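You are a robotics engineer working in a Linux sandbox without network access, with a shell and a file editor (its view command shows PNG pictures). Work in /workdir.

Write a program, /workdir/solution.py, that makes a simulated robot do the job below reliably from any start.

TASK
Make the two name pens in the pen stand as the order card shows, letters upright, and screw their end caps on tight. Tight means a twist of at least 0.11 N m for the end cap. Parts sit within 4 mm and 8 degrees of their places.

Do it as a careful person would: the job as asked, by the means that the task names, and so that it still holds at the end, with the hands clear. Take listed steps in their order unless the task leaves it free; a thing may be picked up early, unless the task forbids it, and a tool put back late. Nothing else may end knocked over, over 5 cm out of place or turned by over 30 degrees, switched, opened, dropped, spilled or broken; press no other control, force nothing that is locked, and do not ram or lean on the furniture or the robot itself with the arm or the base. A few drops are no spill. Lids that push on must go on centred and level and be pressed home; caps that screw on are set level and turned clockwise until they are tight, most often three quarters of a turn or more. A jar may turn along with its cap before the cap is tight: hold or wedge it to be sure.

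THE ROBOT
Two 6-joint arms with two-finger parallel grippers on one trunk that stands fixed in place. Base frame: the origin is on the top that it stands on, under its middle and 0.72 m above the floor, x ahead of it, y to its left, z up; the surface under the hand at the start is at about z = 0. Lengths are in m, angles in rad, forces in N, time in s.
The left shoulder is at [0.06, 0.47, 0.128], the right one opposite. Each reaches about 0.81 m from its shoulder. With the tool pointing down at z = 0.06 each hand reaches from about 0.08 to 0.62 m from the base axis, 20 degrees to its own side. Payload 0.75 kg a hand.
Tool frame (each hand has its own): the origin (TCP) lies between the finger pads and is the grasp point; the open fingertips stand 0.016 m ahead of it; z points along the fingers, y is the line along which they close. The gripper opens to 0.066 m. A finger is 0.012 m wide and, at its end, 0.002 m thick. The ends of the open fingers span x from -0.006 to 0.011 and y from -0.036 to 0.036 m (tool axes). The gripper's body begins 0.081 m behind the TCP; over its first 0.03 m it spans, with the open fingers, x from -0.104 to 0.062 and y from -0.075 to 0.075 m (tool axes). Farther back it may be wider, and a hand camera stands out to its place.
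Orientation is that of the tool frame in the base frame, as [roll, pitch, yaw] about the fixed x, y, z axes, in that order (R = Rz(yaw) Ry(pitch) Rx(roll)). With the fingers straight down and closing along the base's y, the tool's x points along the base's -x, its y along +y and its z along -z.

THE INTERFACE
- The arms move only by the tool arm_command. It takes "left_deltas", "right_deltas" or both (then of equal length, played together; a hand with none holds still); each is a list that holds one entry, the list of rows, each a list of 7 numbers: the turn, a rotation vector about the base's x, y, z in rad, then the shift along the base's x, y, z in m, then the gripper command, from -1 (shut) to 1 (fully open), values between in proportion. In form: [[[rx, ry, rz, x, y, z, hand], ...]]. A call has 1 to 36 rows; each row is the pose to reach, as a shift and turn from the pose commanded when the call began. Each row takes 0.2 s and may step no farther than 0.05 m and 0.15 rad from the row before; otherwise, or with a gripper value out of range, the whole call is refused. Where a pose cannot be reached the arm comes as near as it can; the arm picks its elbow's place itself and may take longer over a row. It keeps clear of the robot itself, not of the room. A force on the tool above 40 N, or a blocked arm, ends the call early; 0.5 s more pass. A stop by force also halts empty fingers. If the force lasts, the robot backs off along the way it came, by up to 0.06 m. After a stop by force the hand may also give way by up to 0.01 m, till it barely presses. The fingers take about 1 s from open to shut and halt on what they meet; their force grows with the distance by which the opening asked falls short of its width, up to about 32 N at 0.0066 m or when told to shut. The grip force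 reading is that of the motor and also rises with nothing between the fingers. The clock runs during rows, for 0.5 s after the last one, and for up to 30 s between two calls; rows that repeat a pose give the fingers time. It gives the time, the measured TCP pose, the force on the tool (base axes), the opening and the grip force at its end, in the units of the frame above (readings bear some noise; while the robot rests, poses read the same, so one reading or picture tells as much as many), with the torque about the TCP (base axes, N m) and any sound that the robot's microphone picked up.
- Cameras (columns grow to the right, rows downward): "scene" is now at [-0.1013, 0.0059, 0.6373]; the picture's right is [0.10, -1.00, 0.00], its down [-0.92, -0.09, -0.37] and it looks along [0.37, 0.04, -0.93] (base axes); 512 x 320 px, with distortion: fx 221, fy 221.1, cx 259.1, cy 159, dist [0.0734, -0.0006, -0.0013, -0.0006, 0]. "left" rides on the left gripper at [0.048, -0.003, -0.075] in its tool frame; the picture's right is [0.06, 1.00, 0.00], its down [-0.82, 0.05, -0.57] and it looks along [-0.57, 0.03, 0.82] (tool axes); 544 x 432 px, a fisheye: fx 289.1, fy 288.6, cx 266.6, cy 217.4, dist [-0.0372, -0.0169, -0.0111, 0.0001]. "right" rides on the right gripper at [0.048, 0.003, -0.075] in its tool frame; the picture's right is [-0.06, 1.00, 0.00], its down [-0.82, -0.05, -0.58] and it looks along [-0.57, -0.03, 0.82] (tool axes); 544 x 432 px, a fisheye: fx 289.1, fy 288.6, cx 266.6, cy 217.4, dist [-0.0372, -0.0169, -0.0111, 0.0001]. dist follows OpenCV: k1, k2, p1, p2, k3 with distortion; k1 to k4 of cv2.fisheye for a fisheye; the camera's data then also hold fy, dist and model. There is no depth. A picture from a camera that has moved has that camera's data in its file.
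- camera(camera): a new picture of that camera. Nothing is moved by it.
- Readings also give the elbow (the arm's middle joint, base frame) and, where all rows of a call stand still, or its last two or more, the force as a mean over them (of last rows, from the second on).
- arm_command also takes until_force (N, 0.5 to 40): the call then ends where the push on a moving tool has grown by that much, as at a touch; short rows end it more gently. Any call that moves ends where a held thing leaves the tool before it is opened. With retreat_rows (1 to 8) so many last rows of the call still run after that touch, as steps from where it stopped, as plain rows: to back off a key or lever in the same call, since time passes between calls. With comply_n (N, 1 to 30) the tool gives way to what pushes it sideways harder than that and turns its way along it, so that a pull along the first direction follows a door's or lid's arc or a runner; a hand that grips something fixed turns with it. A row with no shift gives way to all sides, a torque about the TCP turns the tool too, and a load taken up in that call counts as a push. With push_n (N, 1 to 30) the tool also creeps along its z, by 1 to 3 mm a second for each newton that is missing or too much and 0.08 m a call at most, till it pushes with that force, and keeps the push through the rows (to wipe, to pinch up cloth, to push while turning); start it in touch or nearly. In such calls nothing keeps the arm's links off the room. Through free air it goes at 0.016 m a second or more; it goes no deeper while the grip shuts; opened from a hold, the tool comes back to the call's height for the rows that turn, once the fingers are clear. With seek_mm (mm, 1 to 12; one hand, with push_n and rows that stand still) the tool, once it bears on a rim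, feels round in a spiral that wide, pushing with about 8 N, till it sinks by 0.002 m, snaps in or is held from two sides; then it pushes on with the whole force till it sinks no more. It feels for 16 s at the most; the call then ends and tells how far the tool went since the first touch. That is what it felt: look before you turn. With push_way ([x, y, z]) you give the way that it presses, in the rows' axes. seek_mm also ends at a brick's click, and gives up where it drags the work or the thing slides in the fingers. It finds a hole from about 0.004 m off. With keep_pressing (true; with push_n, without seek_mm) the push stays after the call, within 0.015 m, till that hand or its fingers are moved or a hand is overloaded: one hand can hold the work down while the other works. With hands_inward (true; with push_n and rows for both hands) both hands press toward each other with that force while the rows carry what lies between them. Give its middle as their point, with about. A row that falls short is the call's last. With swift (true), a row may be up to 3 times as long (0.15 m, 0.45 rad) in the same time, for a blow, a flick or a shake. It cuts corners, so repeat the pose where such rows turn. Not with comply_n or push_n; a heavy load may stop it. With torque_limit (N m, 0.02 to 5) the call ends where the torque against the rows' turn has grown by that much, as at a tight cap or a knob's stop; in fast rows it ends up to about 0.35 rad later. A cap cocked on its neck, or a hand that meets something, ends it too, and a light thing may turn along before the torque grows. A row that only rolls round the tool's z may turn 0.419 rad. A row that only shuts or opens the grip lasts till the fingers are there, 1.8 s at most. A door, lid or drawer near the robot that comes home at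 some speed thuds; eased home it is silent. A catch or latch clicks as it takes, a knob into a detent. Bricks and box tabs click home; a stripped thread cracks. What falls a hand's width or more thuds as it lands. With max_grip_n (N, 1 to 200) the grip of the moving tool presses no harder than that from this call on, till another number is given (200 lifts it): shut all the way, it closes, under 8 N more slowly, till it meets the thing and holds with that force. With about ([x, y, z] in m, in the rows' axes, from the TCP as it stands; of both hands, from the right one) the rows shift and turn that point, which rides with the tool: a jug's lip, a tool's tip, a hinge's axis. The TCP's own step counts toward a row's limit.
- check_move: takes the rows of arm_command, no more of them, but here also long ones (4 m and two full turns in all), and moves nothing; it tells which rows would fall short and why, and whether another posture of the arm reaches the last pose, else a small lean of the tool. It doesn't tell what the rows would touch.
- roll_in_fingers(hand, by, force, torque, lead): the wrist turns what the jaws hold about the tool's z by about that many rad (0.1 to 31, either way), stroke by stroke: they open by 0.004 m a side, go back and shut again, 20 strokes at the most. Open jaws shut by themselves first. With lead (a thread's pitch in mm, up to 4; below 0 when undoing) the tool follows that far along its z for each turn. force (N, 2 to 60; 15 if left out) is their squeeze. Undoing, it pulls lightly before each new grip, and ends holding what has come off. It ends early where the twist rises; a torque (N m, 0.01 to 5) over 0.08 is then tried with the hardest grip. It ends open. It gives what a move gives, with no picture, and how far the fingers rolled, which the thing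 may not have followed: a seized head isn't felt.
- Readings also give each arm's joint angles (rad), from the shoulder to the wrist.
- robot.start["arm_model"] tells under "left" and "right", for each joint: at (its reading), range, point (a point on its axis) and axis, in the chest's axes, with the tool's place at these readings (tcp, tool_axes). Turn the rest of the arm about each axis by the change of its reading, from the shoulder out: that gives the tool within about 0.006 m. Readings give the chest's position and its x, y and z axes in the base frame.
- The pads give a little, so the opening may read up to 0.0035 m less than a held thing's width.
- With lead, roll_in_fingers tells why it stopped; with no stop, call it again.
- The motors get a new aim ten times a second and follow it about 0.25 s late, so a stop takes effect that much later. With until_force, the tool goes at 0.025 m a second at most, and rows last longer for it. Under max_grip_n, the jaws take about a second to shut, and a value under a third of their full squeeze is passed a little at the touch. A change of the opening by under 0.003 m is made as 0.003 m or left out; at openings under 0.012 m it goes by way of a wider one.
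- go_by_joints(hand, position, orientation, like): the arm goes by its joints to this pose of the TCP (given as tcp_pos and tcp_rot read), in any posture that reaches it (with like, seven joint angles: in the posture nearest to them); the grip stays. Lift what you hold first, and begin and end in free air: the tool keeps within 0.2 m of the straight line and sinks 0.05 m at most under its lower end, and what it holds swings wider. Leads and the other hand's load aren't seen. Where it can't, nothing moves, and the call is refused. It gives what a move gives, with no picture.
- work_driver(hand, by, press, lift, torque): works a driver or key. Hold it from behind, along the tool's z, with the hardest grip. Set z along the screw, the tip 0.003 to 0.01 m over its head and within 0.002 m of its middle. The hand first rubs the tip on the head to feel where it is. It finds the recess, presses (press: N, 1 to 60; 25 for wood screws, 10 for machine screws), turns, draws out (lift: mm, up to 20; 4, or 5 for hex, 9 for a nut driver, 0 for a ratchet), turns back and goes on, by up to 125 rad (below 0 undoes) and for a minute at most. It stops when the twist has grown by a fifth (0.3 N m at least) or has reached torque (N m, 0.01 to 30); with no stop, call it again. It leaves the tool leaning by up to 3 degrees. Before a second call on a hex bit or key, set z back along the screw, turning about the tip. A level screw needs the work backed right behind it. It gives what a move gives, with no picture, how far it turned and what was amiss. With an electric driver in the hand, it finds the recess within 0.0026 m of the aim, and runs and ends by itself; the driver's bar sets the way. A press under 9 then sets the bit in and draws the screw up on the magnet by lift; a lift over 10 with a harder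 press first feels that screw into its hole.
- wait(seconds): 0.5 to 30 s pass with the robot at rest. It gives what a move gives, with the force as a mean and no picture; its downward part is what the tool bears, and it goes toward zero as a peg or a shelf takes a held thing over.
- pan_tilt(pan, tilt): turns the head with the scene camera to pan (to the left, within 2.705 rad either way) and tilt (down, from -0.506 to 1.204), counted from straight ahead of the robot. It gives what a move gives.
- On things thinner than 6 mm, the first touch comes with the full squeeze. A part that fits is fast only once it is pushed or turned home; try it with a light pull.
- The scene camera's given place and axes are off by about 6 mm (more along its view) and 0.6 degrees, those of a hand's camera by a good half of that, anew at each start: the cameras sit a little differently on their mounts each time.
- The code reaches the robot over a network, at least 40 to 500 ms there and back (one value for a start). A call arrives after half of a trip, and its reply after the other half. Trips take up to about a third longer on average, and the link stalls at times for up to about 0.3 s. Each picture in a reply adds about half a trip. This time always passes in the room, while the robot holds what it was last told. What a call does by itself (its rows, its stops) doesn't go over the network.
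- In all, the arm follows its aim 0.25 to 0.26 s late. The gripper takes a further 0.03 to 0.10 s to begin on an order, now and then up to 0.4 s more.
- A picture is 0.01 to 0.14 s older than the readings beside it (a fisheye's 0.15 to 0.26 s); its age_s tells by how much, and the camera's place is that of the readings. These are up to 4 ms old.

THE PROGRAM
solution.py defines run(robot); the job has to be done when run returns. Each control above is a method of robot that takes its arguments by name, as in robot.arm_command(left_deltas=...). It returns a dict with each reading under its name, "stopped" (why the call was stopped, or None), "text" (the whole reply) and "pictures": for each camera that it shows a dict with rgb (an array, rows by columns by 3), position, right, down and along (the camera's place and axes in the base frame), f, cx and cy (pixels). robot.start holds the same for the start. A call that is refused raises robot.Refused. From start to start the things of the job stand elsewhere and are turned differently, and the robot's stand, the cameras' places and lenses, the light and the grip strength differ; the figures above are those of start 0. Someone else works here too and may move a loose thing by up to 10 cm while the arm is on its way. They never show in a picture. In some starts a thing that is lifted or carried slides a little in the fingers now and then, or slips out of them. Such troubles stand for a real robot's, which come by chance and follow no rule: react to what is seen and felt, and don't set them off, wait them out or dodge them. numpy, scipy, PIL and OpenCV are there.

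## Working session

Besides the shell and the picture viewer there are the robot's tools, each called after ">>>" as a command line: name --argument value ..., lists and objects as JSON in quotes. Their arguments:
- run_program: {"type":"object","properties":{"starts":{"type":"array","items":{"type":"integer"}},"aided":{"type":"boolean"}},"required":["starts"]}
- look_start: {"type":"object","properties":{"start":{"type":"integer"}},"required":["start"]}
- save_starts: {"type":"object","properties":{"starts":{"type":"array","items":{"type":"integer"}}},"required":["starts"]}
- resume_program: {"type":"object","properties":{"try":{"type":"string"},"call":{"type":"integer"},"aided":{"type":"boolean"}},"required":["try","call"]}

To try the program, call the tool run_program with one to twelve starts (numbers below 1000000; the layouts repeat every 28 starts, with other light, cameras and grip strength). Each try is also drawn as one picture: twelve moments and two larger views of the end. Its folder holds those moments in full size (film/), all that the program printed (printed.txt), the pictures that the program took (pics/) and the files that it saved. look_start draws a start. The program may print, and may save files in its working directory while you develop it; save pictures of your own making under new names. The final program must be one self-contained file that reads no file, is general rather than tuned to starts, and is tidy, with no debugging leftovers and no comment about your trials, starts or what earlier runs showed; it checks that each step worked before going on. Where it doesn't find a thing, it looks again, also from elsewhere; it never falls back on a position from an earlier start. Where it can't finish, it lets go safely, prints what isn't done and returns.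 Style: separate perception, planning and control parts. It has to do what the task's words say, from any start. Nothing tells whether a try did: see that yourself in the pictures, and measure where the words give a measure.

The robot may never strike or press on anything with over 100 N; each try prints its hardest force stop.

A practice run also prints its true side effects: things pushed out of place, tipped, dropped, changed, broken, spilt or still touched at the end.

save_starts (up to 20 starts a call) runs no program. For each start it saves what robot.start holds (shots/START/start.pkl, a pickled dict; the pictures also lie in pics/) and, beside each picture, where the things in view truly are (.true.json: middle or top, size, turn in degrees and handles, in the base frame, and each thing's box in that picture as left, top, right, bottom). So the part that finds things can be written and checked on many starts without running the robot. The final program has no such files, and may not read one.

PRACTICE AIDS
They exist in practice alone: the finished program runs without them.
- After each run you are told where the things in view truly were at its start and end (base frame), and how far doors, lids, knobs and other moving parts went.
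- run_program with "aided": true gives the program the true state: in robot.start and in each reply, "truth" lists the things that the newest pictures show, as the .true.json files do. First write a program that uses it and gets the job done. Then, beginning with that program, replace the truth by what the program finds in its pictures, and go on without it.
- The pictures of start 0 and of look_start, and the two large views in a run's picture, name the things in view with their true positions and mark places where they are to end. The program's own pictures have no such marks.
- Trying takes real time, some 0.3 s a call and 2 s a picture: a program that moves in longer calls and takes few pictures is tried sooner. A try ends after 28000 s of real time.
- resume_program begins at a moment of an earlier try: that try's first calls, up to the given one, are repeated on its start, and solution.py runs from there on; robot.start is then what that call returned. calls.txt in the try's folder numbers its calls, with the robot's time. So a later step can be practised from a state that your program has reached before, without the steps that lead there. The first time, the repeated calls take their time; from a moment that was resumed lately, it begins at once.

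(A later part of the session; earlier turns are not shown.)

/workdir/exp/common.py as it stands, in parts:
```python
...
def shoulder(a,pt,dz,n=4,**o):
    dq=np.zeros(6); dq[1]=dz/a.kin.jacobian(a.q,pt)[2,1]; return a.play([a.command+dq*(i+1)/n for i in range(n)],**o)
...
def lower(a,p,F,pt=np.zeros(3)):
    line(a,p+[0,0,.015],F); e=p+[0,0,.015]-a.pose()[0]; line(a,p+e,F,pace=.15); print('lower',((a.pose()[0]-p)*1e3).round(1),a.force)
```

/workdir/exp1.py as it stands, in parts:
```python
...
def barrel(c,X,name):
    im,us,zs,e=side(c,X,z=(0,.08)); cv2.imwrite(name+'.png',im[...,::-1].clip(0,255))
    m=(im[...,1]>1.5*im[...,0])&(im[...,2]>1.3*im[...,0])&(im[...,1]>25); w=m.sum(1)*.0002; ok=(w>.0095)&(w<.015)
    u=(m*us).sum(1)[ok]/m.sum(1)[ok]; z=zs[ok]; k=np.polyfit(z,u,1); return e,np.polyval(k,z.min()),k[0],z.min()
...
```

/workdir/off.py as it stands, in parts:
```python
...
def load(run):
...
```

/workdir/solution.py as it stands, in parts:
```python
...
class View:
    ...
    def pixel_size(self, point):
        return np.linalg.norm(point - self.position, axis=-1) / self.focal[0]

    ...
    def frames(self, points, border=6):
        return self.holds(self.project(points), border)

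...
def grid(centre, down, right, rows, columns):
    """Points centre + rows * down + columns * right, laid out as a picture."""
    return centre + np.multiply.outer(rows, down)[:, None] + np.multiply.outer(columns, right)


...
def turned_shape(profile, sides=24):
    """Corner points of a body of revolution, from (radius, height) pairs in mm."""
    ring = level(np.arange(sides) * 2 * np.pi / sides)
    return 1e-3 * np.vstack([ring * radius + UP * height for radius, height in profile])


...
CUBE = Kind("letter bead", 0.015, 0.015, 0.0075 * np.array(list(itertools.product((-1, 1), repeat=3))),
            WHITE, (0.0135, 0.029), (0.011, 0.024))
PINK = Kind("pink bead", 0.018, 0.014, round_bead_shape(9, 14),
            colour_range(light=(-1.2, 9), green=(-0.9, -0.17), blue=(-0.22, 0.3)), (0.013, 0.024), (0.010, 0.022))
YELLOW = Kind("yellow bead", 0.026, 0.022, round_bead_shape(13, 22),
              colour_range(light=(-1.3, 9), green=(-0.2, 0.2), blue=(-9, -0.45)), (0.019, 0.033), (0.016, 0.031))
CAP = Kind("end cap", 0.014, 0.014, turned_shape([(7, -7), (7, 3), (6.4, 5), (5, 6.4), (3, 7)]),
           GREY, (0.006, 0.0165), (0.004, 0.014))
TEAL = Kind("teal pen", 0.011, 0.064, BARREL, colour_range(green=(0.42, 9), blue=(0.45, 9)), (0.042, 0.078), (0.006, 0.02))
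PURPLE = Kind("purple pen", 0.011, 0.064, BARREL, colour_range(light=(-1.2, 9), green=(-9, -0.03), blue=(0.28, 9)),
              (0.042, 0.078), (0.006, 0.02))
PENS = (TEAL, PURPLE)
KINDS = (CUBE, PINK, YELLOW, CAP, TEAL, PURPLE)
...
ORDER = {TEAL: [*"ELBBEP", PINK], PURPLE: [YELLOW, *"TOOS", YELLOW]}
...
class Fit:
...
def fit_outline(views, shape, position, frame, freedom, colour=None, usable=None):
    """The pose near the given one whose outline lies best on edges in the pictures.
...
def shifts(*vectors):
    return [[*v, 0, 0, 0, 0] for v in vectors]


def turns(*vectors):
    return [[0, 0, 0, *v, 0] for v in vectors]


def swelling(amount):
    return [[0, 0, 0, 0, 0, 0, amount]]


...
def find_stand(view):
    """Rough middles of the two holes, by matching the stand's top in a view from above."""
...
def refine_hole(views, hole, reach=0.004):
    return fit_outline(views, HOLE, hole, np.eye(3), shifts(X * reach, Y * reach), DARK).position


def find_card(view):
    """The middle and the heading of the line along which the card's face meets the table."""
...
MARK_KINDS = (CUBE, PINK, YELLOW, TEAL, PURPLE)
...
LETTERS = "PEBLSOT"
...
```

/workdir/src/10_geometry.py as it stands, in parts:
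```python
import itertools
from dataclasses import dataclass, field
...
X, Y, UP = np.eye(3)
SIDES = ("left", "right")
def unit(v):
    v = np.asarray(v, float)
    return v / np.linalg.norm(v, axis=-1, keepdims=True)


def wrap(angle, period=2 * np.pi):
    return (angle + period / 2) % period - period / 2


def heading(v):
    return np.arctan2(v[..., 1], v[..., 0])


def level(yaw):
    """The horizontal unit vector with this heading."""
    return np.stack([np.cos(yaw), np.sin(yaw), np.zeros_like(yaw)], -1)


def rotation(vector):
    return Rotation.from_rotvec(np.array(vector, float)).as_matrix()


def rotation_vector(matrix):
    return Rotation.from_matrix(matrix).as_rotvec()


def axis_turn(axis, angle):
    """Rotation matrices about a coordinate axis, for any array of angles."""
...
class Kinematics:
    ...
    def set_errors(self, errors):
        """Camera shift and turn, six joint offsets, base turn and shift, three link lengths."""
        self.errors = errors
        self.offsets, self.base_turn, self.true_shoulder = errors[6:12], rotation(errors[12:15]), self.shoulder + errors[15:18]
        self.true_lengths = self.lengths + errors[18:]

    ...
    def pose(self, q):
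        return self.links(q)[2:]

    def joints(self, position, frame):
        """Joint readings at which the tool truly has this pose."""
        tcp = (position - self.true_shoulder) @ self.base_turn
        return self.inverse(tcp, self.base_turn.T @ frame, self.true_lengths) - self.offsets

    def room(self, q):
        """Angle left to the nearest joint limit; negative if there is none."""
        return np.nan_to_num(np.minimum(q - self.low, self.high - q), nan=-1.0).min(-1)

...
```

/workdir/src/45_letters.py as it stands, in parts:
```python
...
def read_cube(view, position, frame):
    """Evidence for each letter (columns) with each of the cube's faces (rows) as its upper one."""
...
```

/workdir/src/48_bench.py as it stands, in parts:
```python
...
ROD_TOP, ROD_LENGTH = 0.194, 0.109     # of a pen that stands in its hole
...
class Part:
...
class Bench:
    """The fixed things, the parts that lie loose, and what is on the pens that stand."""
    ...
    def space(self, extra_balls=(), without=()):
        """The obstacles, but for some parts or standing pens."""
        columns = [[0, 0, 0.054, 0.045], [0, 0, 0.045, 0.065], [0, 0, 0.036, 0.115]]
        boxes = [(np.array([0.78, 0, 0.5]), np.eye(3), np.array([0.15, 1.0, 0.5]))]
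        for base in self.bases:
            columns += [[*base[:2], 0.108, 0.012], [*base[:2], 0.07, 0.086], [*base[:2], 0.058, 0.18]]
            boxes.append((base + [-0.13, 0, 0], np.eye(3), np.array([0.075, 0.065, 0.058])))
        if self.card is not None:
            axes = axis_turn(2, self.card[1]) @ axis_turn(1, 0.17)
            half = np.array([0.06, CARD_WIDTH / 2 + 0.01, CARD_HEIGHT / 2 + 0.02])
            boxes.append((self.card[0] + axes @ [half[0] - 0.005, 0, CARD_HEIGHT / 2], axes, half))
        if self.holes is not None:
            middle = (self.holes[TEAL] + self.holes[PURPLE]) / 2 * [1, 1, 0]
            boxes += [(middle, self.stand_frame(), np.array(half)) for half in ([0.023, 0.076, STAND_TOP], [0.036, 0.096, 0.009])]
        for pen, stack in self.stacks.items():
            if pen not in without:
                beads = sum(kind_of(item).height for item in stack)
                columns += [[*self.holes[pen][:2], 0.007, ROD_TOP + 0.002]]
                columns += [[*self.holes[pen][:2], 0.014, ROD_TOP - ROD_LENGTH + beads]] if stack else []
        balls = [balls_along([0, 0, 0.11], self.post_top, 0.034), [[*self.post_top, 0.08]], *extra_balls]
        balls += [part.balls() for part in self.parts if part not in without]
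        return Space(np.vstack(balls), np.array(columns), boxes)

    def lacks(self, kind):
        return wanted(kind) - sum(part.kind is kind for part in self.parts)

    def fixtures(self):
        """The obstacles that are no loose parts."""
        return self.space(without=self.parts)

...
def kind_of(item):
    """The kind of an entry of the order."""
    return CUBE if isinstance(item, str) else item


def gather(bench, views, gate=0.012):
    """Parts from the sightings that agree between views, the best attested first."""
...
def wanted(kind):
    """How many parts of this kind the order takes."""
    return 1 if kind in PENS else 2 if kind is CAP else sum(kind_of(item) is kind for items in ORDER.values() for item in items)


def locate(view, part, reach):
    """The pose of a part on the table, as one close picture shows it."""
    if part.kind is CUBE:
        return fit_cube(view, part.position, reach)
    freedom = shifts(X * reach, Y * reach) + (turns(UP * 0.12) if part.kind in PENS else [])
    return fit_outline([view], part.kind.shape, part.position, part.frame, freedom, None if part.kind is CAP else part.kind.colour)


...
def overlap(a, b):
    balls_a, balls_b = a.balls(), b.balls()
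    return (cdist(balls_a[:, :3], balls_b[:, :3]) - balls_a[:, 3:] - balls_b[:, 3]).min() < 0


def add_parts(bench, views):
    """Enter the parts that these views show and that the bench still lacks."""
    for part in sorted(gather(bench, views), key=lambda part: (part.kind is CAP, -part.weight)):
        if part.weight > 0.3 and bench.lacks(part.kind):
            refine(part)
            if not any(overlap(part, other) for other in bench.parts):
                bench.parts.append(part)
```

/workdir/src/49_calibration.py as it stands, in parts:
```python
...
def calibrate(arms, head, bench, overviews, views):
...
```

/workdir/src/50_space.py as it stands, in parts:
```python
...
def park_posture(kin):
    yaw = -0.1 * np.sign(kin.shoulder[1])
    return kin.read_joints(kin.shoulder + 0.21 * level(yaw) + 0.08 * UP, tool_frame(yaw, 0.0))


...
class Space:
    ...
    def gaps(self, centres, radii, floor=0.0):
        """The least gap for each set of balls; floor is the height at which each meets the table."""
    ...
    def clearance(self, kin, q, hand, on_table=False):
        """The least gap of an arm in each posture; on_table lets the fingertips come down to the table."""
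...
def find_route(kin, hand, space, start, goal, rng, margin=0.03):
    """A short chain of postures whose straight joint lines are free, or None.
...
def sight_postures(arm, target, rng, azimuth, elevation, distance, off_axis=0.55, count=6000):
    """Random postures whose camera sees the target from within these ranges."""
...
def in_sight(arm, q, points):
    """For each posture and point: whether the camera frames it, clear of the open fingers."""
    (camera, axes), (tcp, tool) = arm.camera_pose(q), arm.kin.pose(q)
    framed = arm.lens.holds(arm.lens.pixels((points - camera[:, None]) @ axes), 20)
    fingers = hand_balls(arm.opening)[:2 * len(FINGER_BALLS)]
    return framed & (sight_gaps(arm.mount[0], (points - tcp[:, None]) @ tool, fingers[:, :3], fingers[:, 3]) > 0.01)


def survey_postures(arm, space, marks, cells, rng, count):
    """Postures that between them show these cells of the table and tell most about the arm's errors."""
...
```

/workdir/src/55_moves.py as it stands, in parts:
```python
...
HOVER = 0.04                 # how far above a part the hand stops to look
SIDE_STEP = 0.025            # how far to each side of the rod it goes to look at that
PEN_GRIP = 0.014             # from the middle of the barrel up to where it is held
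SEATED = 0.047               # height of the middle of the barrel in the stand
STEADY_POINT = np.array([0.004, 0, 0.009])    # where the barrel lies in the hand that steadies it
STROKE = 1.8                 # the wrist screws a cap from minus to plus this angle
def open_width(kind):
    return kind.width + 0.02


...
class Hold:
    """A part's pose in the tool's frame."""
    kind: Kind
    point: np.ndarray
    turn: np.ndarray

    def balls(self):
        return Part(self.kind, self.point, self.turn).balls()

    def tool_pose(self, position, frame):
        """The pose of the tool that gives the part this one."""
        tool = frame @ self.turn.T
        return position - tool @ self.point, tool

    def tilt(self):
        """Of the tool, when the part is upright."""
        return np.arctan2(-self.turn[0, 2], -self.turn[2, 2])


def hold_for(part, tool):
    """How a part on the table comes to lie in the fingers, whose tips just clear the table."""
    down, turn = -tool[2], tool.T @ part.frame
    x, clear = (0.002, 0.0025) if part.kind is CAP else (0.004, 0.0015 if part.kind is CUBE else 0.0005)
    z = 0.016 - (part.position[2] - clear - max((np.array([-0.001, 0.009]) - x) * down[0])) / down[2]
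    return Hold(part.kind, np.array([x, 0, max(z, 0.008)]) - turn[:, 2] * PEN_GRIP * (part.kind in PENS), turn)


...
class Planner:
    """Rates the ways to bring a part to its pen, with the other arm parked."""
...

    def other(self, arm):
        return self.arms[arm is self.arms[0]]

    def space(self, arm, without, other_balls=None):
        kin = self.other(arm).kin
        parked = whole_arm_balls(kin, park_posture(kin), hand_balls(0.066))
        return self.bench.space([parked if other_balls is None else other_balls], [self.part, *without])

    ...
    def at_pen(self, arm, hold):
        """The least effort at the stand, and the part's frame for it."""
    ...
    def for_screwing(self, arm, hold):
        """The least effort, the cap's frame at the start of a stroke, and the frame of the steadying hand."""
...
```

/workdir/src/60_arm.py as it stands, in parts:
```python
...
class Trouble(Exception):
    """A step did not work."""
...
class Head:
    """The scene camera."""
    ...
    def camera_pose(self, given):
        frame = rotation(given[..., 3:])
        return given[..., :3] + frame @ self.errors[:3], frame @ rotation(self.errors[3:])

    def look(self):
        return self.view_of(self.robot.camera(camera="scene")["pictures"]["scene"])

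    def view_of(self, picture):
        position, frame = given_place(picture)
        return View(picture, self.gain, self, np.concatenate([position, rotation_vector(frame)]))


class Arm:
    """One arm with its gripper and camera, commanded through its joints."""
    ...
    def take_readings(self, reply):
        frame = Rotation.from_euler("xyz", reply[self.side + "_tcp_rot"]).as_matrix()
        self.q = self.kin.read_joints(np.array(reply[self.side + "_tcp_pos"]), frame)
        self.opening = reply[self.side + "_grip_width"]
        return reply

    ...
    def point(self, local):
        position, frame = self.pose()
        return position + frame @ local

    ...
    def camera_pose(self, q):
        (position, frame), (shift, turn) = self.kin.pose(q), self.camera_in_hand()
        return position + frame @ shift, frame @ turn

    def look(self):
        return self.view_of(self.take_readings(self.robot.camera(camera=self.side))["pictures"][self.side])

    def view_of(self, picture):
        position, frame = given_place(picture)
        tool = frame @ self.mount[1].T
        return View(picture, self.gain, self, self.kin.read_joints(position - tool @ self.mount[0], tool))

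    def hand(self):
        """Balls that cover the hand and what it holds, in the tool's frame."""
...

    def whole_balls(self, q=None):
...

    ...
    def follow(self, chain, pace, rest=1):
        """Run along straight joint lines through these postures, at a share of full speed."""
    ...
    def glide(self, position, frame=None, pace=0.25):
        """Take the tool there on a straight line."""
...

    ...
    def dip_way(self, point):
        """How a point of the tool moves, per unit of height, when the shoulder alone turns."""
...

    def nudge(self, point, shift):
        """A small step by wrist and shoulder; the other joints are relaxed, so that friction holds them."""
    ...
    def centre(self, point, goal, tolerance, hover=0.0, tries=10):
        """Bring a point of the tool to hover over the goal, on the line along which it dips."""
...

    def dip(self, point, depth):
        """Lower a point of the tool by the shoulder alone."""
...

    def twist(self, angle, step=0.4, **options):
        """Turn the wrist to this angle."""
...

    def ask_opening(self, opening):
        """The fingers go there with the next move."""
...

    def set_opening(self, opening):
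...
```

```bash
cd /workdir && python3 - <<'E'
p='src/60_arm.py'; s=open(p).read()
s=s.replace('''        return self.view_of(self.take_readings(self.robot.camera(camera=self.side))["pictures"][self.side])
''','''        view = self.view_of(self.robot.camera(camera=self.side)["pictures"][self.side])
        self.q = view.q
        return view
''')
open(p,'w').write(s)
p='src/48_bench.py'; s=open(p).read()
s=s.replace('''        return wanted(kind) - sum(part.kind is kind for part in self.parts)
''','''        """How many parts of this kind are neither in their places nor on the map."""
        placed = [*self.stacks, *(kind_of(item) for stack in self.stacks.values() for item in stack)]
        return wanted(kind) - placed.count(kind) - sum(part.kind is kind for part in self.parts)

    def stack_top(self, pen):
        return ROD_TOP - ROD_LENGTH + sum(kind_of(item).height for item in self.stacks[pen])

    def letter_of(self, cube):
        """The letter of a cube on the map, when the letters still needed are shared out best."""
        cubes = [part for part in self.parts if part.kind is CUBE]
        needed = [item for pen in PENS for item in ORDER[pen][len(self.stacks.get(pen, [])):] if isinstance(item, str)]
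        evidence = np.array([part.letters - part.letters.max() for part in cubes])[:, [LETTERS.index(letter) for letter in needed]]
        return {cubes[row]: needed[column] for row, column in zip(*linear_sum_assignment(-evidence))}.get(cube)

    def offers(self, item):
        """The parts on the map that are this entry of the order."""
        return [part for part in self.parts if part.kind is kind_of(item) and (part.kind is not CUBE or self.letter_of(part) == item)]
''')
s=s.replace('''                beads = sum(kind_of(item).height for item in stack)
                columns += [[*self.holes[pen][:2], 0.007, ROD_TOP + 0.002]]
                columns += [[*self.holes[pen][:2], 0.014, ROD_TOP - ROD_LENGTH + beads]] if stack else []
''','''                columns += [[*self.holes[pen][:2], 0.007, ROD_TOP + 0.002]]
                columns += [[*self.holes[pen][:2], 0.014, self.stack_top(pen)]] if stack else []
''')
s=s.replace('''            if not any(overlap(part, other) for other in bench.parts):
''','''            part.sighted = []
            if not any(overlap(part, other) for other in bench.parts):
''')
open(p,'w').write(s)
p='src/55_moves.py'; s=open(p).read()
s=s.replace('''    def tilt(self):
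''','''    def foot(self):
        """The middle of the part's lower end."""
        return self.point - self.turn[:, 2] * self.kind.height / 2

    def tilt(self):
''')
s=s.replace('''    def other(self, arm):
        return self.arms[arm is self.arms[0]]

''','').replace('self.other(arm)','arm.partner')
open(p,'w').write(s)
p='src/50_space.py'; s=open(p).read()
s+='''

def witness_posture(arm, space, target, way, rng):
    """A posture whose camera looks at the target from the side of a heading, or None."""
    q = np.vstack([sight_postures(arm, target, rng, way + side * np.pi / 2 + np.array([-0.6, 0.6]), (0.15, 0.7), (0.11, 0.26))
                   for side in (1, -1)])
    q = q[in_sight(arm, q, target + np.outer([0, 0.025], UP)).all(1)]
    lines = arm.camera_pose(q)[0] - target
    q = q[np.argsort(np.linalg.norm(lines, axis=1) + 0.1 * np.abs(np.cos(heading(lines) - way)))[:600]]
    lines = arm.camera_pose(q)[0] - target
    sight = target + 0.012 * UP + np.linspace(0.035, 0.11, 16)[:, None] * unit(lines)[:, None]
    good = (space.clearance(arm.kin, q, arm.hand()) > 0.025) & (space.gaps(sight, 0.008) > 0)
    return q[good][0] if good.any() else None
'''
open(p,'w').write(s)
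E
cat > src/48_closeups.py <<'E'


# ---- Close looks: a part in the fingers, a barrel over its hole, the tip of a rod

BARREL_END = turned_shape([(5.9, 0), (5.9, 26)])


def across(view, point):
    """The horizontal direction at right angles to the line of sight."""
    return unit(np.cross(point - view.position, UP))


def past_fingers(opening):
    """A test for outline points that the fingers of the camera's own hand do not hide."""
    def usable(view, points, normals):
        tcp, tool = view.arm.kin.pose(view.q)
        lines = (points + 0.0007 * normals)[:, None] + np.linspace(0.001, 0.06, 40)[:, None] * unit(view.position - points)[:, None]
        x, y, z = np.moveaxis((lines - tcp) @ tool, -1, 0)
        back, out = 0.016 - z, np.abs(y) - opening / 2
        return ~((back > -0.0012) & (np.abs(x - 0.003) < 0.0067 + 0.37 * back) & (out > 0.087 * back - 0.0003) & (out < 0.0032 + 0.5 * back)).any(1)
    return usable


def find_in_hand(view, hold, opening, reach):
    """The pose, in the tool's frame, of a part that may have slid in the fingers."""
    tcp, tool = view.arm.kin.pose(view.q)
    kind, position = hold.kind, tcp + tool @ hold.point
    slide = np.cross(unit(position - view.position), tool[:, 1])
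    freedom = shifts(slide * reach, tool[:, 1] * 0.0015) + swelling(0.0004)
    fit = fit_outline([view], kind.shape, position, tool @ hold.turn, freedom, None if kind is CAP else kind.colour, past_fingers(opening))
    return Fit((fit.position - tcp) @ tool, tool.T @ fit.frame, fit.score, fit.swelling)


def find_barrel(view, kind, foot, reach=0.005):
    """The lower end of an upright barrel; only its place and lean across the line of sight are sure."""
    side = across(view, foot)
    freedom = shifts(side * reach, UP * 0.004) + turns(np.cross(UP, side) * 0.1) + swelling(0.0007)
    return fit_outline([view], BARREL_END, foot, np.eye(3), freedom, kind.colour, lambda view, points, normals: normals[:, 2] < 0.5)


def barrel_error(views, holes, kind, foot):
    """From two sides: the shift that brings a barrel over the hole, and the turn that sets it upright."""
    fits = [find_barrel(view, kind, foot) for view in views]
    if min(fit.score for fit in fits) < 0.3:
        return None
    sides = np.array([across(view, foot) for view in views])
    readings = [[(hole - fit.position) @ side, fit.frame[:, 2] @ side] for hole, fit, side in zip(holes, fits, sides)]
    shift, lean = np.linalg.lstsq(sides, readings, rcond=None)[0].T
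    return shift, np.cross(lean, UP)


def rod_shape(length):
    return turned_shape([(0.6, 0), (1.2, -0.6), (1.5, -1.5), (1.5, -1000 * length)])


def find_tip(views, tip, length, reach=0.006):
    """The tip of a standing rod, of which this length is bare."""
    freedom = shifts(X * reach, Y * reach, UP * 0.003) + turns(X * 0.03, Y * 0.03)
    return fit_outline(views, rod_shape(min(length - 0.003, 0.025)), tip, np.eye(3), freedom, None, lambda view, points, normals: normals[:, 2] > -0.3)


def find_on_rod(views, kind, position, opening, reach=0.006, height_reach=0.003):
    """A round bead on a standing pen."""
    freedom = shifts(X * reach, Y * reach, UP * height_reach)
    return fit_outline(views, kind.shape, position, np.eye(3), freedom, kind.colour, past_fingers(opening))
E
cat > src/70_workshop.py <<'E'


class Workshop:
    """Both arms and the head at the bench: safe travel, looking around, keeping track of the parts."""

    def __init__(self, robot):
        self.rng = np.random.default_rng(1)
        self.arms = left, right = [Arm(robot, side, robot.start) for side in SIDES]
        left.partner, right.partner = right, left
        self.head = Head(robot, robot.start)
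        self.first_view = self.head.view_of(robot.start["pictures"]["scene"])
        self.bench = Bench(self.arms, self.first_view.position + [-0.06, 0, -0.04])

    def space(self, arm, extra_balls=(), without=()):
        return self.bench.space([arm.partner.whole_balls(), *extra_balls], without)

    def planner(self, pen, part=None):
        return Planner(self.arms, self.bench, pen, part)

    def travel(self, arm, q, margin=0.025):
        if arm.kin.room(q) < -0.08:
            raise Trouble(f"the {arm.side} arm cannot reach there")
        route = find_route(arm.kin, arm.hand(), self.space(arm), arm.q, q, self.rng, margin)
        if route is None:
            raise Trouble(f"no free way for the {arm.side} arm")
        arm.follow(route[1:], 0.7 if arm.hold else 0.85, rest=2)

    def reach(self, arm, position, frame):
        self.travel(arm, arm.kin.joints(position, frame))

    def park(self, arm, margin=0.03):
        q = park_posture(arm.kin)
        if np.abs(q - arm.q).max() > 0.1:
            self.travel(arm, q, margin)

    def table_cells(self):
        cells = grid(np.zeros(3), X, Y, np.arange(-0.05, 0.56, 0.05), np.arange(-0.58, 0.6, 0.05)).reshape(-1, 3)
        return cells[self.bench.fixtures().gaps(cells[:, None] + 0.02 * UP, 0.0) > 0.01]

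    def tour(self, arm, marks, cells, count, margin):
        """Pictures of these cells of the table from several sides."""
        self.park(arm.partner, margin)
        views = []
        for q in survey_postures(arm, self.space(arm), marks, cells, self.rng, count):
            with suppress(Trouble):
                self.travel(arm, q, margin)
                views.append(arm.look())
        return views

    def survey(self):
        """Find the fixed things, calibrate the arms, and map the parts."""
        bench = self.bench
        bench.card = find_card(self.first_view)
        for arm in self.arms:
            self.park(arm, 0.05)
        overviews = [self.first_view, self.head.look()]
        bench.card, bench.holes = find_card(overviews[1]), find_stand(overviews[1])
        marks = np.array([part.position for part in gather(bench, overviews) if part.kind in MARK_KINDS])
        cells, views = self.table_cells(), []
        for arm in self.arms:
            views += self.tour(arm, marks, cells[cells[:, 1] * np.sign(arm.kin.shoulder[1]) > -0.05], 12, 0.06)
        calibrate(self.arms, self.head, bench, overviews, views)
        bench.card, bench.holes = find_card(overviews[1]), find_stand(overviews[1])
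        for pen, hole in bench.holes.items():
            near = [view for view in views if view.frames(hole, 20) and view.pixel_size(hole) < 0.0012]
            bench.holes[pen] = refine_hole(near or overviews[1:], hole)
        add_parts(bench, views + overviews[1:])

    def search(self, kind, near=None):
        """Look for the parts that the map lacks: first around a place, then all over the table."""
        cells = self.table_cells()
        tours = [(arm, cells[cells[:, 1] * np.sign(arm.kin.shoulder[1]) > -0.05], 8) for arm in self.arms]
        if near is not None:
            arms = sorted(self.arms, key=lambda arm: np.linalg.norm(arm.kin.shoulder - near))
            tours = [(arm, cells[np.linalg.norm(cells - near, axis=1) < 0.14], 3) for arm in arms[:1]] + tours
        for arm, region, count in tours:
            if not self.bench.lacks(kind):
                return
            add_parts(self.bench, self.tour(arm, region, region, count, 0.05))
E
rm src/70_job.py
cat > src/75_skills.py <<'E'


# ---- Taking parts from the table and setting them down


class Lost(Trouble):
    """A part is not where it was believed to be."""

    def __init__(self, kind, place):
        super().__init__(f"the {kind.name} is not where it was")
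        self.kind, self.place = kind, place


GRIP_WIDTHS = {CUBE: (0.0125, 0.016), PINK: (0.0145, 0.019), YELLOW: (0.0225, 0.027), CAP: (0.0115, 0.0145),
               TEAL: (0.008, 0.013), PURPLE: (0.008, 0.013)}


def grips_well(arm, kind):
    low, high = GRIP_WIDTHS[kind]
    return low < arm.opening < high


def inspect(shop, arm, part, reach):
    """Settle a part's pose, and read it, in a new picture. Gives the angle by which it lies otherwise than believed."""
    view = arm.look()
    fit = locate(view, part, reach)
    note("inspect", part.kind.name, "%.2f" % fit.score, (fit.position - part.position) * 1e3)
    if fit.score < part.kind.least_score:
        shop.bench.parts.remove(part)
        raise Lost(part.kind, part.position)
    turned = rotation_vector(fit.frame @ part.frame.T)[2]
    turned = wrap(turned, np.pi / 2) if part.kind is CUBE else turned
    part.position, part.frame = fit.position, axis_turn(2, turned) @ part.frame
    if part.kind is CUBE:
        part.letters = part.letters + read_cube(view, part.position, part.frame)[2]
    return turned


def pick(shop, arm, part, tool, item):
    """Take a part from the table with the tool in about this frame."""
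    shop.park(arm.partner)
    arm.ask_opening(open_width(part.kind))
    hold = hold_for(part, tool)
    shop.reach(arm, part.position - tool @ hold.point + HOVER * UP, tool)
    tool = axis_turn(2, inspect(shop, arm, part, 0.008)) @ tool
    arm.glide(part.position - tool @ hold.point + 0.018 * UP, tool)
    tool = axis_turn(2, inspect(shop, arm, part, 0.004)) @ tool
    if part not in shop.bench.offers(item):
        raise Trouble(f"this bead is no {item}")
    arm.glide(part.position - tool @ hold.point + 0.007 * UP, tool)
    arm.centre(hold.point, part.position, 0.001, hover=0.006, tries=4)
    arm.dip(hold.point, arm.point(hold.point)[2] - part.position[2])
    arm.centre(hold.point, part.position, 0.0015, tries=3)
    inspect(shop, arm, part, 0.004)
    arm.set_opening(0.0)
    tcp, tool = arm.pose()
    place = (part.position - tcp) @ tool
    note("grip", "%.4f" % arm.opening, (place - hold.point) * 1e3)
    if not grips_well(arm, part.kind):
        raise Trouble(f"the fingers missed the {part.kind.name}")
    shop.bench.parts.remove(part)
    square = axis_turn(2, wrap(heading(tool[:, 1]) - heading(part.frame[:, 1]), np.pi / 2) * (part.kind is not PINK))
    arm.hold = Hold(part.kind, place * [1, 0, 1], tool.T @ square @ part.frame, part.letters)
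    arm.shift(HOVER * UP)
    check_hold(arm, arm.look())


def check_hold(arm, view):
    """See that the part is still in the fingers, and follow it if it has slid."""
    hold = arm.hold
    if not grips_well(arm, hold.kind):
        raise Trouble(f"the {hold.kind.name} has slipped")
    if hold.kind not in PENS:
        fit = find_in_hand(view, hold, arm.opening, 0.003)
        note("hold", "%.2f" % fit.score, (fit.position - hold.point) * 1e3, "%.2f" % (fit.swelling * 1e3))
        if fit.score > hold.kind.least_score:
            hold.point = fit.position


def put_down(shop, arm, stop):
    """Set the held part on the table in this pose."""
    hold = arm.hold
    position, tool = hold.tool_pose(stop.position, stop.frame)
    shop.reach(arm, position + HOVER * UP, tool)
    check_hold(arm, arm.look())
    arm.glide(stop.position - tool @ hold.point + 0.008 * UP, tool)
    arm.dip(hold.point, arm.point(hold.point)[2] - stop.position[2] + 0.002)
    stop.position[:2], stop.letters = arm.point(hold.point)[:2], hold.letters
    release(arm)
    shop.bench.parts.append(stop)
    arm.shift(HOVER * UP)


def release(arm):
    """Open gently at first, so that the part is not flicked."""
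    arm.set_opening(arm.hold.kind.width + 0.008)
    arm.set_opening(open_width(arm.hold.kind))
    arm.hold = None


# ---- Standing a pen in its hole


def stand_pen(shop, arm, pen):
    hold, hole, witness = arm.hold, shop.bench.holes[pen], arm.partner
    cost, frame = shop.planner(pen).at_pen(arm, hold)
    if not np.isfinite(cost):
        raise Trouble("the pen does not fit over its hole as it is held")
    foot, tool = hold.foot(), hold.tool_pose(hole, frame)[1]
    postures = [arm.kin.joints(hole - tool @ foot + height * UP, tool) for height in (-0.025, 0.01, 0.045)]
    witness.ask_opening(witness.FULL_OPENING)
    q = witness_posture(witness, shop.bench.space([arm.whole_balls(q) for q in postures]), hole, heading(tool[:, 2]), shop.rng)
    if q is None:
        raise Trouble("the other hand finds no view of the hole")
    shop.travel(arm, postures[-1])
    shop.travel(witness, q)
    arm.glide(hole - tool @ foot + 0.022 * UP, tool)
    views = [arm.look(), witness.look()]
    holes = [refine_hole([view], hole) for view in views]

    def error(views):
        result = barrel_error(views, holes, pen, arm.point(foot))
        note("barrel", result and result[0] * 1e3, result and np.degrees(result[1]), (arm.point(foot) - hole) * 1e3)
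        if result is None:
            raise Trouble("the barrel is not to be seen over its hole")
        return result

    shift, turn = error(views)
    tool = rotation(turn) @ arm.pose()[1]
    arm.glide((arm.point(foot) + shift) * [1, 1, 0] + (hole[2] + 0.008) * UP - tool @ foot, tool)
    for _ in range(6):
        for _ in range(4):
            goal = (arm.point(foot) + error([arm.look(), witness.look()])[0]) * [1, 1, 0] + hole[2] * UP
            miss = goal - arm.point(foot)
            if np.linalg.norm(miss - miss[2] * arm.dip_way(foot)) < 0.0005 and -0.004 < miss[2] < 0:
                break
            arm.centre(foot, goal, 0.0003, hover=0.002, tries=6)
        arm.dip(foot, 0.009)
        note("dip", (arm.point(foot) - hole) * 1e3)
        if arm.point(foot)[2] < hole[2] - 0.004:
            break
        arm.dip(foot, -0.004)
    else:
        raise Trouble("the barrel does not go into its hole")
    for depth in (0.015, 0.025):
        arm.glide(goal - depth * UP - tool @ foot, tool, pace=0.12)
    note("in", (arm.point(foot) - hole) * 1e3)
    if arm.point(foot)[2] > hole[2] - 0.014:
        raise Trouble("the barrel sticks in its hole")
    release(arm)
    shop.bench.stacks[pen] = []
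    arm.shift(-0.045 * unit(tool[:, 2] * [1, 1, 0]) + 0.01 * UP)


# ---- Threading a bead


def thread(shop, arm, pen, item):
    bench, hold = shop.bench, arm.hold
    cost, frame = shop.planner(pen).at_pen(arm, hold)
    if not np.isfinite(cost):
        raise Trouble("the bead does not fit over its rod as it is held")
    tip, bare = bench.holes[pen] * [1, 1, 0] + ROD_TOP * UP, ROD_TOP - bench.stack_top(pen)
    position, tool = hold.tool_pose(tip + 0.035 * UP, frame)
    shop.reach(arm, position + SIDE_STEP * tool[:, 1], tool)
    correction = np.zeros(3)
    for attempt in range(8):
        if attempt:
            arm.shift(0.02 * UP)
            arm.glide(position + SIDE_STEP * tool[:, 1], tool, pace=0.5)
        views = [arm.look()]
        arm.glide(position - SIDE_STEP * tool[:, 1], tool, pace=0.5)
        views.append(arm.look())
        check_hold(arm, views[-1])
        foot = hold.foot()
        tip = find_tip(views, tip, bare).position
        arm.glide(tip + 0.012 * UP - tool @ foot, tool, pace=0.4)
        views.append(arm.look())
        rod = find_tip(views, tip, bare, 0.002)
        note("tip", "%.2f" % rod.score, (tip - bench.holes[pen]) * 1e3, (rod.position - tip) * 1e3)
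        tip = rod.position
        arm.centre(foot, tip + correction, 0.0005, hover=0.0035)
        note("over", (arm.point(foot) - tip) * 1e3)
        arm.dip(foot, 0.011)
        height = arm.point(foot)[2] - tip[2]
        note("dip", (arm.point(foot) - tip) * 1e3)
        if height < -0.0045:
            break
        sight = unit(tip - views[-1].position)
        correction = sight * height / sight[2] + 0.0004 * attempt * level(2.4 * attempt)
    else:
        raise Trouble("the bead does not go onto its rod")
    depth = min(bare - 0.004, 0.055)
    low = (tip + bench.holes[pen]) / 2 * [1, 1, 0] + (tip[2] - depth) * UP
    arm.glide(tip + (low - tip) * [depth / 0.055, depth / 0.055, 1] - tool @ foot, tool, pace=0.15)
    note("low", (arm.point(foot) - tip) * 1e3, depth)
    if arm.point(foot)[2] > tip[2] - 0.6 * depth:
        raise Trouble("the bead sticks on its rod")
    arm.look()
    release(arm)
    bench.stacks[pen].append(item)
    arm.glide(position, tool, pace=0.4)
    arm.look()


# ---- Screwing a cap on

TIGHT = 0.16    # N m, with a margin over what the task asks


def steady(shop, arm, pen, tool):
    """Take hold of a standing pen's barrel."""
    middle = shop.bench.holes[pen] * [1, 1, 0] + (SEATED + PEN_GRIP) * UP
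    back = -unit(tool[:, 2] * [1, 1, 0])
    arm.ask_opening(open_width(CAP))
    shop.reach(arm, middle - tool @ STEADY_POINT + 0.04 * back, tool)
    arm.glide(middle - tool @ STEADY_POINT, tool)
    for _ in range(3):
        view = arm.look()
        fit = find_barrel(view, pen, middle - 0.013 * UP)
        miss = (fit.position + 0.013 * fit.frame[:, 2] - arm.point(STEADY_POINT)) @ tool[:, 1]
        note("steady", "%.2f" % fit.score, miss * 1e3, (arm.point(STEADY_POINT) - middle) * 1e3)
        if abs(miss) < 0.0006:
            break
        arm.nudge(STEADY_POINT, miss * tool[:, 1])
    arm.set_opening(0.0)
    if not grips_well(arm, pen):
        raise Trouble("the fingers missed the barrel")
    return back


def screw(shop, arm, pen):
    bench, hold, helper, bead = shop.bench, arm.hold, arm.partner, ORDER[pen][-1]
    cost, frame, helper_tool = shop.planner(pen).for_screwing(arm, hold)
    if not np.isfinite(cost):
        raise Trouble("there is no room to screw the cap on as it is held")
    top = bench.holes[pen] * [1, 1, 0] + bench.stack_top(pen) * UP
    position, tool = hold.tool_pose(top + 0.045 * UP, frame)
    shop.reach(arm, position, tool)
    back = steady(shop, helper, pen, helper_tool)
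    arm.twist(STROKE)
    views = [arm.look()]
    arm.twist(-STROKE)
    views.append(arm.look())
    check_hold(arm, views[-1])
    fit = find_on_rod(views, bead, top - bead.height / 2 * UP, arm.opening, 0.008)
    top, foot = fit.position + bead.height / 2 * UP, hold.foot()
    note("top", "%.2f" % fit.score, (top - bench.holes[pen]) * 1e3)
    tip = top + 0.005 * UP
    arm.glide(tip + 0.01 * UP - tool @ foot, tool)
    arm.centre(foot, tip, 0.0005, hover=0.003)
    arm.look()
    note("over", (arm.point(foot) - top) * 1e3)
    arm.dip(foot, 0.009)
    note("dip", (arm.point(foot) - top) * 1e3)
    arm.look()
    height = arm.point(hold.point)[2]
    tight = 0
    for stroke in range(16):
        try:
            arm.twist(STROKE, torque_limit=TIGHT)
            tight = 0
        except Stopped:
            tight += 1
        note("stroke", "%.2f" % arm.q[5], "%.4f" % arm.opening, (arm.point(foot) - top) * 1e3)
        if stroke == 0:
            arm.dip(foot, -0.006)
            note("pull", (arm.point(foot) - top) * 1e3)
            arm.look()
            arm.dip(foot, 0.004)
        arm.nudge(foot, np.zeros(3))
        arm.set_opening(open_width(CAP))
        arm.hold = None
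        if tight == 2:
            break
        arm.twist(-STROKE)
        for _ in range(2):
            fit = find_on_rod([arm.look()], bead, top - bead.height / 2 * UP, arm.opening, 0.008, 0.0001)
            goal = fit.position * [1, 1, 0] + (height - 0.001) * UP
            miss = goal - arm.point(hold.point)
            note("regrip", "%.2f" % fit.score, miss * 1e3)
            if np.linalg.norm(miss[:2]) < 0.001 and abs(miss[2]) < 0.0015:
                break
            arm.centre(hold.point, goal, 0.0007, tries=5)
        arm.set_opening(0.0)
    bench.stacks[pen].append(CAP)
    arm.shift(0.04 * UP)
    helper.set_opening(open_width(CAP))
    helper.shift(0.045 * back + 0.01 * UP)
E
cat > src/80_job.py <<'E'


# ---- The job


def name_of(item):
    return f"letter bead {item}" if isinstance(item, str) else item.name


def fetch(shop, pen, item):
    """Get a part of this sort into a hand, held so that it can go onto the pen; gives that arm."""
    for _ in range(4):
        if not shop.bench.offers(item):
            shop.search(kind_of(item))
        plans = [(shop.planner(pen, part).plan(shop.rng), part) for part in shop.bench.offers(item)]
        if not plans:
            raise Trouble(f"no {name_of(item)} is to be found")
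        plan, part = min(plans, key=lambda entry: entry[0].cost)
        if not np.isfinite(plan.cost):
            raise Trouble(f"no hand can bring the {name_of(item)} to its place")
        note("plan", name_of(item), plan.arm.side, "%.1f" % plan.cost, part.position, plan.stopover and plan.stopover.position)
        pick(shop, plan.arm, part, plan.tool, item)
        if plan.stopover is None:
            return plan.arm
        put_down(shop, plan.arm, plan.stopover)
    raise Trouble(f"the {name_of(item)} does not come within reach")


def recover(shop, trouble):
    for arm in shop.arms:
        if arm.hold or arm.grip == -1:
            raise trouble
        if arm.pose()[0][2] < 0.04:
            arm.shift(HOVER * UP)
    if isinstance(trouble, Lost):
        shop.search(trouble.kind, trouble.place)


def add_item(shop, pen, item):
    for _ in range(4):
        try:
            arm = fetch(shop, pen, item)
            if item is pen:
                return stand_pen(shop, arm, pen)
            return screw(shop, arm, pen) if item is CAP else thread(shop, arm, pen, item)
        except Trouble as trouble:
            print(f"{name_of(item)}: {trouble}")
            recover(shop, trouble)
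    raise Trouble(f"the {name_of(item)} could not be put in its place")


def steps_left(bench):
    return [(pen, item) for pen in PENS for item in [pen, *ORDER[pen], CAP][len(bench.stacks[pen]) + 1 if pen in bench.stacks else 0:]]


def run(robot):
    shop = Workshop(robot)
    shop.survey()
    for pen, item in steps_left(shop.bench):
        add_item(shop, pen, item)
    for arm in shop.arms:
        shop.park(arm)
E
sed -i 's/^import itertools/import itertools\nfrom contextlib import suppress/' src/10_geometry.py
python3 - <<'E'
p='src/55_moves.py'; s=open(p).read()
s=s.replace('''    turn: np.ndarray

    def balls''','''    turn: np.ndarray
    letters: np.ndarray = None

    def balls''')
open(p,'w').write(s)
E
cat > dev.py <<'E'


# ---- development helpers
import pickle, os, sys, time, traceback, copy
np.set_printoptions(precision=1, suppress=True, linewidth=200)
def short(r):
    return ' | '.join(l for l in r['text'].split('\n') if not l.startswith(('left_','right_','chest','head','t:')) and 'joints allow' not in l)
class DEV: n=0; t=0; shop=None; pics=0; log=None; truth=None
def note(*a):
    if DEV.log is None: DEV.log=open('log.txt','w',buffering=1)
    print(DEV.n,*[x.round(3).tolist() if isinstance(x,np.ndarray) and a[0]=='plan' else x for x in a],file=DEV.log)
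class Spy:
    def __init__(s,robot): s.r=robot; s.start=robot.start; s.Refused=robot.Refused
    def __getattr__(s,name):
        def f(**k):
            r=getattr(s.r,name)(**k); DEV.n+=1; DEV.t=r.get('t',DEV.t)
            if r.get('stopped') or 'sound' in r['text'].lower(): note('STOP' if r.get('stopped') else 'SOUND',short(r)[:230])
            if name=='camera':
                fr=sys._getframe(2); os.makedirs('looks',exist_ok=True); p=dict(r['pictures'][k['camera']]); p['rgb']=cv2.imencode('.png',np.asarray(p['rgb']))[1]
                pickle.dump(dict(camera=k['camera'],picture=p,tag=fr.f_code.co_name,state=state_of(DEV.shop),truth=r.get('truth')),open('looks/%04d_%s_%s.pkl'%(DEV.n,fr.f_code.co_name,k['camera']),'wb'))
            return r
        return f
KN={k.name:k for k in KINDS}
def state_of(w):
    b=w.bench; nm=lambda i:i if isinstance(i,str) else i.name
    return copy.deepcopy(dict(n=DEV.n,head=w.head.errors,card=b.card,holes=b.holes and {k.name:v for k,v in b.holes.items()},stacks={k.name:[nm(i) for i in v] for k,v in b.stacks.items()},
      parts=[(p.kind.name,p.position,p.frame,p.letters) for p in b.parts],
      arms=[dict(errors=a.kin.errors,q=a.q,opening=a.opening,command=a.command,grip=a.grip,hold=a.hold and {**vars(a.hold),'kind':a.hold.kind.name}) for a in w.arms]))
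def restore(w,s):
    b=w.bench; w.head.errors=s['head']; b.card=s['card']; b.holes=s['holes'] and {KN[k]:v for k,v in s['holes'].items()}; b.stacks={KN[k]:[KN.get(i,i) for i in v] for k,v in s['stacks'].items()}
    b.parts=[Part(KN[k],*r) for k,*r in s['parts']]
    for a,d in zip(w.arms,s['arms']):
        a.kin.set_errors(d['errors']); a.q,a.opening,a.command,a.grip=d['q'],d['opening'],d['command'],d['grip']; a.hold=d['hold'] and Hold(**{**d['hold'],'kind':KN[d['hold']['kind']]})
def save(name,im): cv2.imwrite(name+'.png',np.ascontiguousarray(im[...,::-1]).clip(0,255).astype(np.uint8))
RESUME=None; LIMIT=99
_Workshop,_add_item,_run=Workshop,add_item,run
class Enough(BaseException): pass
def add_item(shop,pen,item):
    global LIMIT
    pickle.dump(state_of(shop),open('state_%d.pkl'%DEV.n,'wb')); note('=====',pen.name,name_of(item),'t %.0f'%DEV.t)
    LIMIT-=1
    if LIMIT<0: raise Enough
    return _add_item(shop,pen,item)
def run(robot):
    global Workshop
    spy=Spy(robot); t=time.time()
    if RESUME: spy.start=pickle.load(open('/workdir/runs/%s/start.pkl'%RESUME[0],'rb'))
    pickle.dump(spy.start,open('start.pkl','wb')); w=DEV.shop=_Workshop(spy); Workshop=lambda r:w
    if RESUME:
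        restore(w,pickle.load(open('/workdir/runs/%s/state_%d.pkl'%RESUME,'rb'))); DEV.n=RESUME[1]; w.survey=lambda:None
    try: _run(spy)
    except Enough: pass
    except Exception: print(traceback.format_exc()[-900:])
    print('calls',DEV.n,'t',DEV.t,'real %.0f'%(time.time()-t))
E
cat > mk.sh <<'E'
#!/bin/bash
# usage: mk.sh ['python line']  -> solution.py (development build)
(cat src/*.py dev.py; echo "$1") > solution.py; python3 -m py_compile solution.py; python3 -m pyflakes solution.py 2>/dev/null | grep -i undefined
E
./mk.sh 'LIMIT=4'; python3 -c "from lib import *"
```

```text
(no output)
```

>>> run_program --starts '[2,3]'

```text
start 2: the program ran to its end; ended at 316 s after 225 calls; force stops 0; side effects: none; picture: runs/039_start2/film.png
truly, at the start (base frame, m): teal pen middle [0.302, -0.265, 0.006], turned 180.0 degrees; letter bead middle [0.365, 0.041, 0.008], turned 6.0 degrees; letter bead middle [0.287, 0.193, 0.008], turned -123.0 degrees; letter bead middle [0.274, 0.147, 0.008], turned -139.0 degrees; letter bead middle [0.163, 0.142, 0.008], turned 24.0 degrees; letter bead middle [0.362, 0.081, 0.008], turned 112.0 degrees; letter bead middle [0.38, -0.049, 0.008], turned -133.0 degrees; pink round bead middle [0.123, -0.031, 0.007], turned 83.0 degrees; purple pen middle [0.376, -0.255, 0.006], turned -179.0 degrees; yellow round bead middle [0.435, 0.027, 0.011], turned 15.0 degrees; letter bead middle [0.336, 0.289, 0.008], turned 173.0 degrees; letter bead middle [0.108, 0.288, 0.008], turned -69.0 degrees; letter bead middle [0.405, 0.157, 0.008], turned 41.0 degrees; letter bead middle [0.275, -0.134, 0.008], turned -150.0 degrees; yellow round bead middle [0.448, -0.118, 0.011], turned 35.0 degrees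; end cap middle [0.105, -0.269, 0.007], turned 154.0 degrees
truly, at the end (base frame, m): teal pen middle [0.271, 0.043, 0.099], turned 123.0 degrees; letter bead middle [0.272, 0.043, 0.091], turned -10.0 degrees; letter bead middle [0.272, 0.043, 0.106], turned -100.0 degrees; letter bead middle [0.274, 0.147, 0.008], turned -139.0 degrees; letter bead middle [0.271, 0.043, 0.122], turned -89.0 degrees; letter bead middle [0.362, 0.081, 0.008], turned 112.0 degrees; letter bead middle [0.38, -0.049, 0.008], turned -133.0 degrees; pink round bead middle [0.123, -0.031, 0.007], turned 83.0 degrees; purple pen middle [0.376, -0.255, 0.006], turned -179.0 degrees; yellow round bead middle [0.435, 0.027, 0.011], turned 15.0 degrees; letter bead middle [0.336, 0.289, 0.008], turned 173.0 degrees; letter bead middle [0.108, 0.288, 0.008], turned -69.0 degrees; letter bead middle [0.405, 0.157, 0.008], turned 41.0 degrees; letter bead middle [0.275, -0.134, 0.008], turned -150.0 degrees; yellow round bead middle [0.448, -0.118, 0.011], turned 35.0 degrees; end cap middle [0.105, -0.269, 0.007], turned 154.0 degrees
calls 225 t 316.0 real 265

start 3: the program ran to its end; ended at 202 s after 102 calls; force stops 0; side effects: bead pen0 is still touched; picture: runs/039_start3/film.png
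truly, at the start (base frame, m): teal pen middle [0.16, -0.124, 0.006], turned 158.0 degrees; letter bead middle [0.197, 0.517, 0.008], turned 28.0 degrees; letter bead middle [0.366, 0.292, 0.008], turned 151.0 degrees; letter bead middle [0.416, 0.495, 0.008], turned 88.0 degrees; letter bead middle [0.329, 0.127, 0.008], turned -16.0 degrees; letter bead middle [0.106, 0.342, 0.008], turned 19.0 degrees; letter bead middle [0.131, 0.044, 0.008], turned 68.0 degrees; pink round bead middle [0.031, -0.211, 0.007], turned 7.0 degrees; purple pen middle [0.282, -0.136, 0.006], turned 173.0 degrees; yellow round bead middle [0.196, -0.281, 0.011], turned -52.0 degrees; letter bead middle [0.324, 0.288, 0.008], turned 96.0 degrees; letter bead middle [0.105, 0.09, 0.008], turned 17.0 degrees; letter bead middle [0.071, 0.285, 0.008], turned -16.0 degrees; letter bead middle [0.289, 0.11, 0.008], turned -54.0 degrees; yellow round bead middle [0.055, -0.071, 0.011], turned -103.0 degrees; end cap middle [0.152, -0.286, 0.007], turned -67.0 degrees
truly, at the end (base frame, m): teal pen middle [0.261, 0.141, 0.134], turned -87.0 degrees; letter bead middle [0.197, 0.517, 0.008], turned 28.0 degrees; letter bead middle [0.366, 0.292, 0.008], turned 151.0 degrees; letter bead middle [0.416, 0.495, 0.008], turned 88.0 degrees; letter bead middle [0.106, 0.342, 0.008], turned 19.0 degrees; letter bead middle [0.131, 0.044, 0.008], turned 68.0 degrees; pink round bead middle [0.031, -0.211, 0.007], turned 7.0 degrees; purple pen middle [0.282, -0.136, 0.006], turned 173.0 degrees; yellow round bead middle [0.196, -0.281, 0.011], turned -52.0 degrees; letter bead middle [0.324, 0.288, 0.008], turned 96.0 degrees; letter bead middle [0.105, 0.09, 0.008], turned 17.0 degrees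; letter bead middle [0.071, 0.285, 0.008], turned -16.0 degrees; letter bead middle [0.289, 0.11, 0.008], turned -54.0 degrees; yellow round bead middle [0.055, -0.071, 0.011], turned -103.0 degrees; end cap middle [0.152, -0.286, 0.007], turned -67.0 degrees; end cap middle [0.235, -0.085, 0.007], turned -154.0 degrees
teal pen: the barrel is not to be seen over its hole
 recent call last):
  File "solution.py", line 2031, in run
    try: _run(spy)
         ~~~~^^^^^
  File "solution.py", line 1978, in run
    add_item(shop, pen, item)
    ~~~~~~~~^^^^^^^^^^^^^^^^^
  File "solution.py", line 2023, in add_item
    return _add_item(shop,pen,item)
  File "solution.py", line 1966, in add_item
    recover(shop, trouble)
    ~~~~~~~^^^^^^^^^^^^^^^
  File "solution.py", line 1950, in recover
    raise trouble
  File "solution.py", line 1962, in add_item
    return stand_pen(shop, arm, pen)
  File "solution.py", line 1762, in stand_pen
    goal = (arm.point(foot) + error([arm.look(), witness.look()])[0]) * [1, 1, 0] + hole[2] * UP
                              ~~~~~^^^^^^^^^^^^^^^^^^^^^^^^^^^^^^
  File "solution.py", line 1754, in error
    raise Trouble("the barrel is not to be seen over its hole")
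<run_path>.Trouble: the barrel is not to be seen over its hole

calls 102 t 201.4 real 150
```

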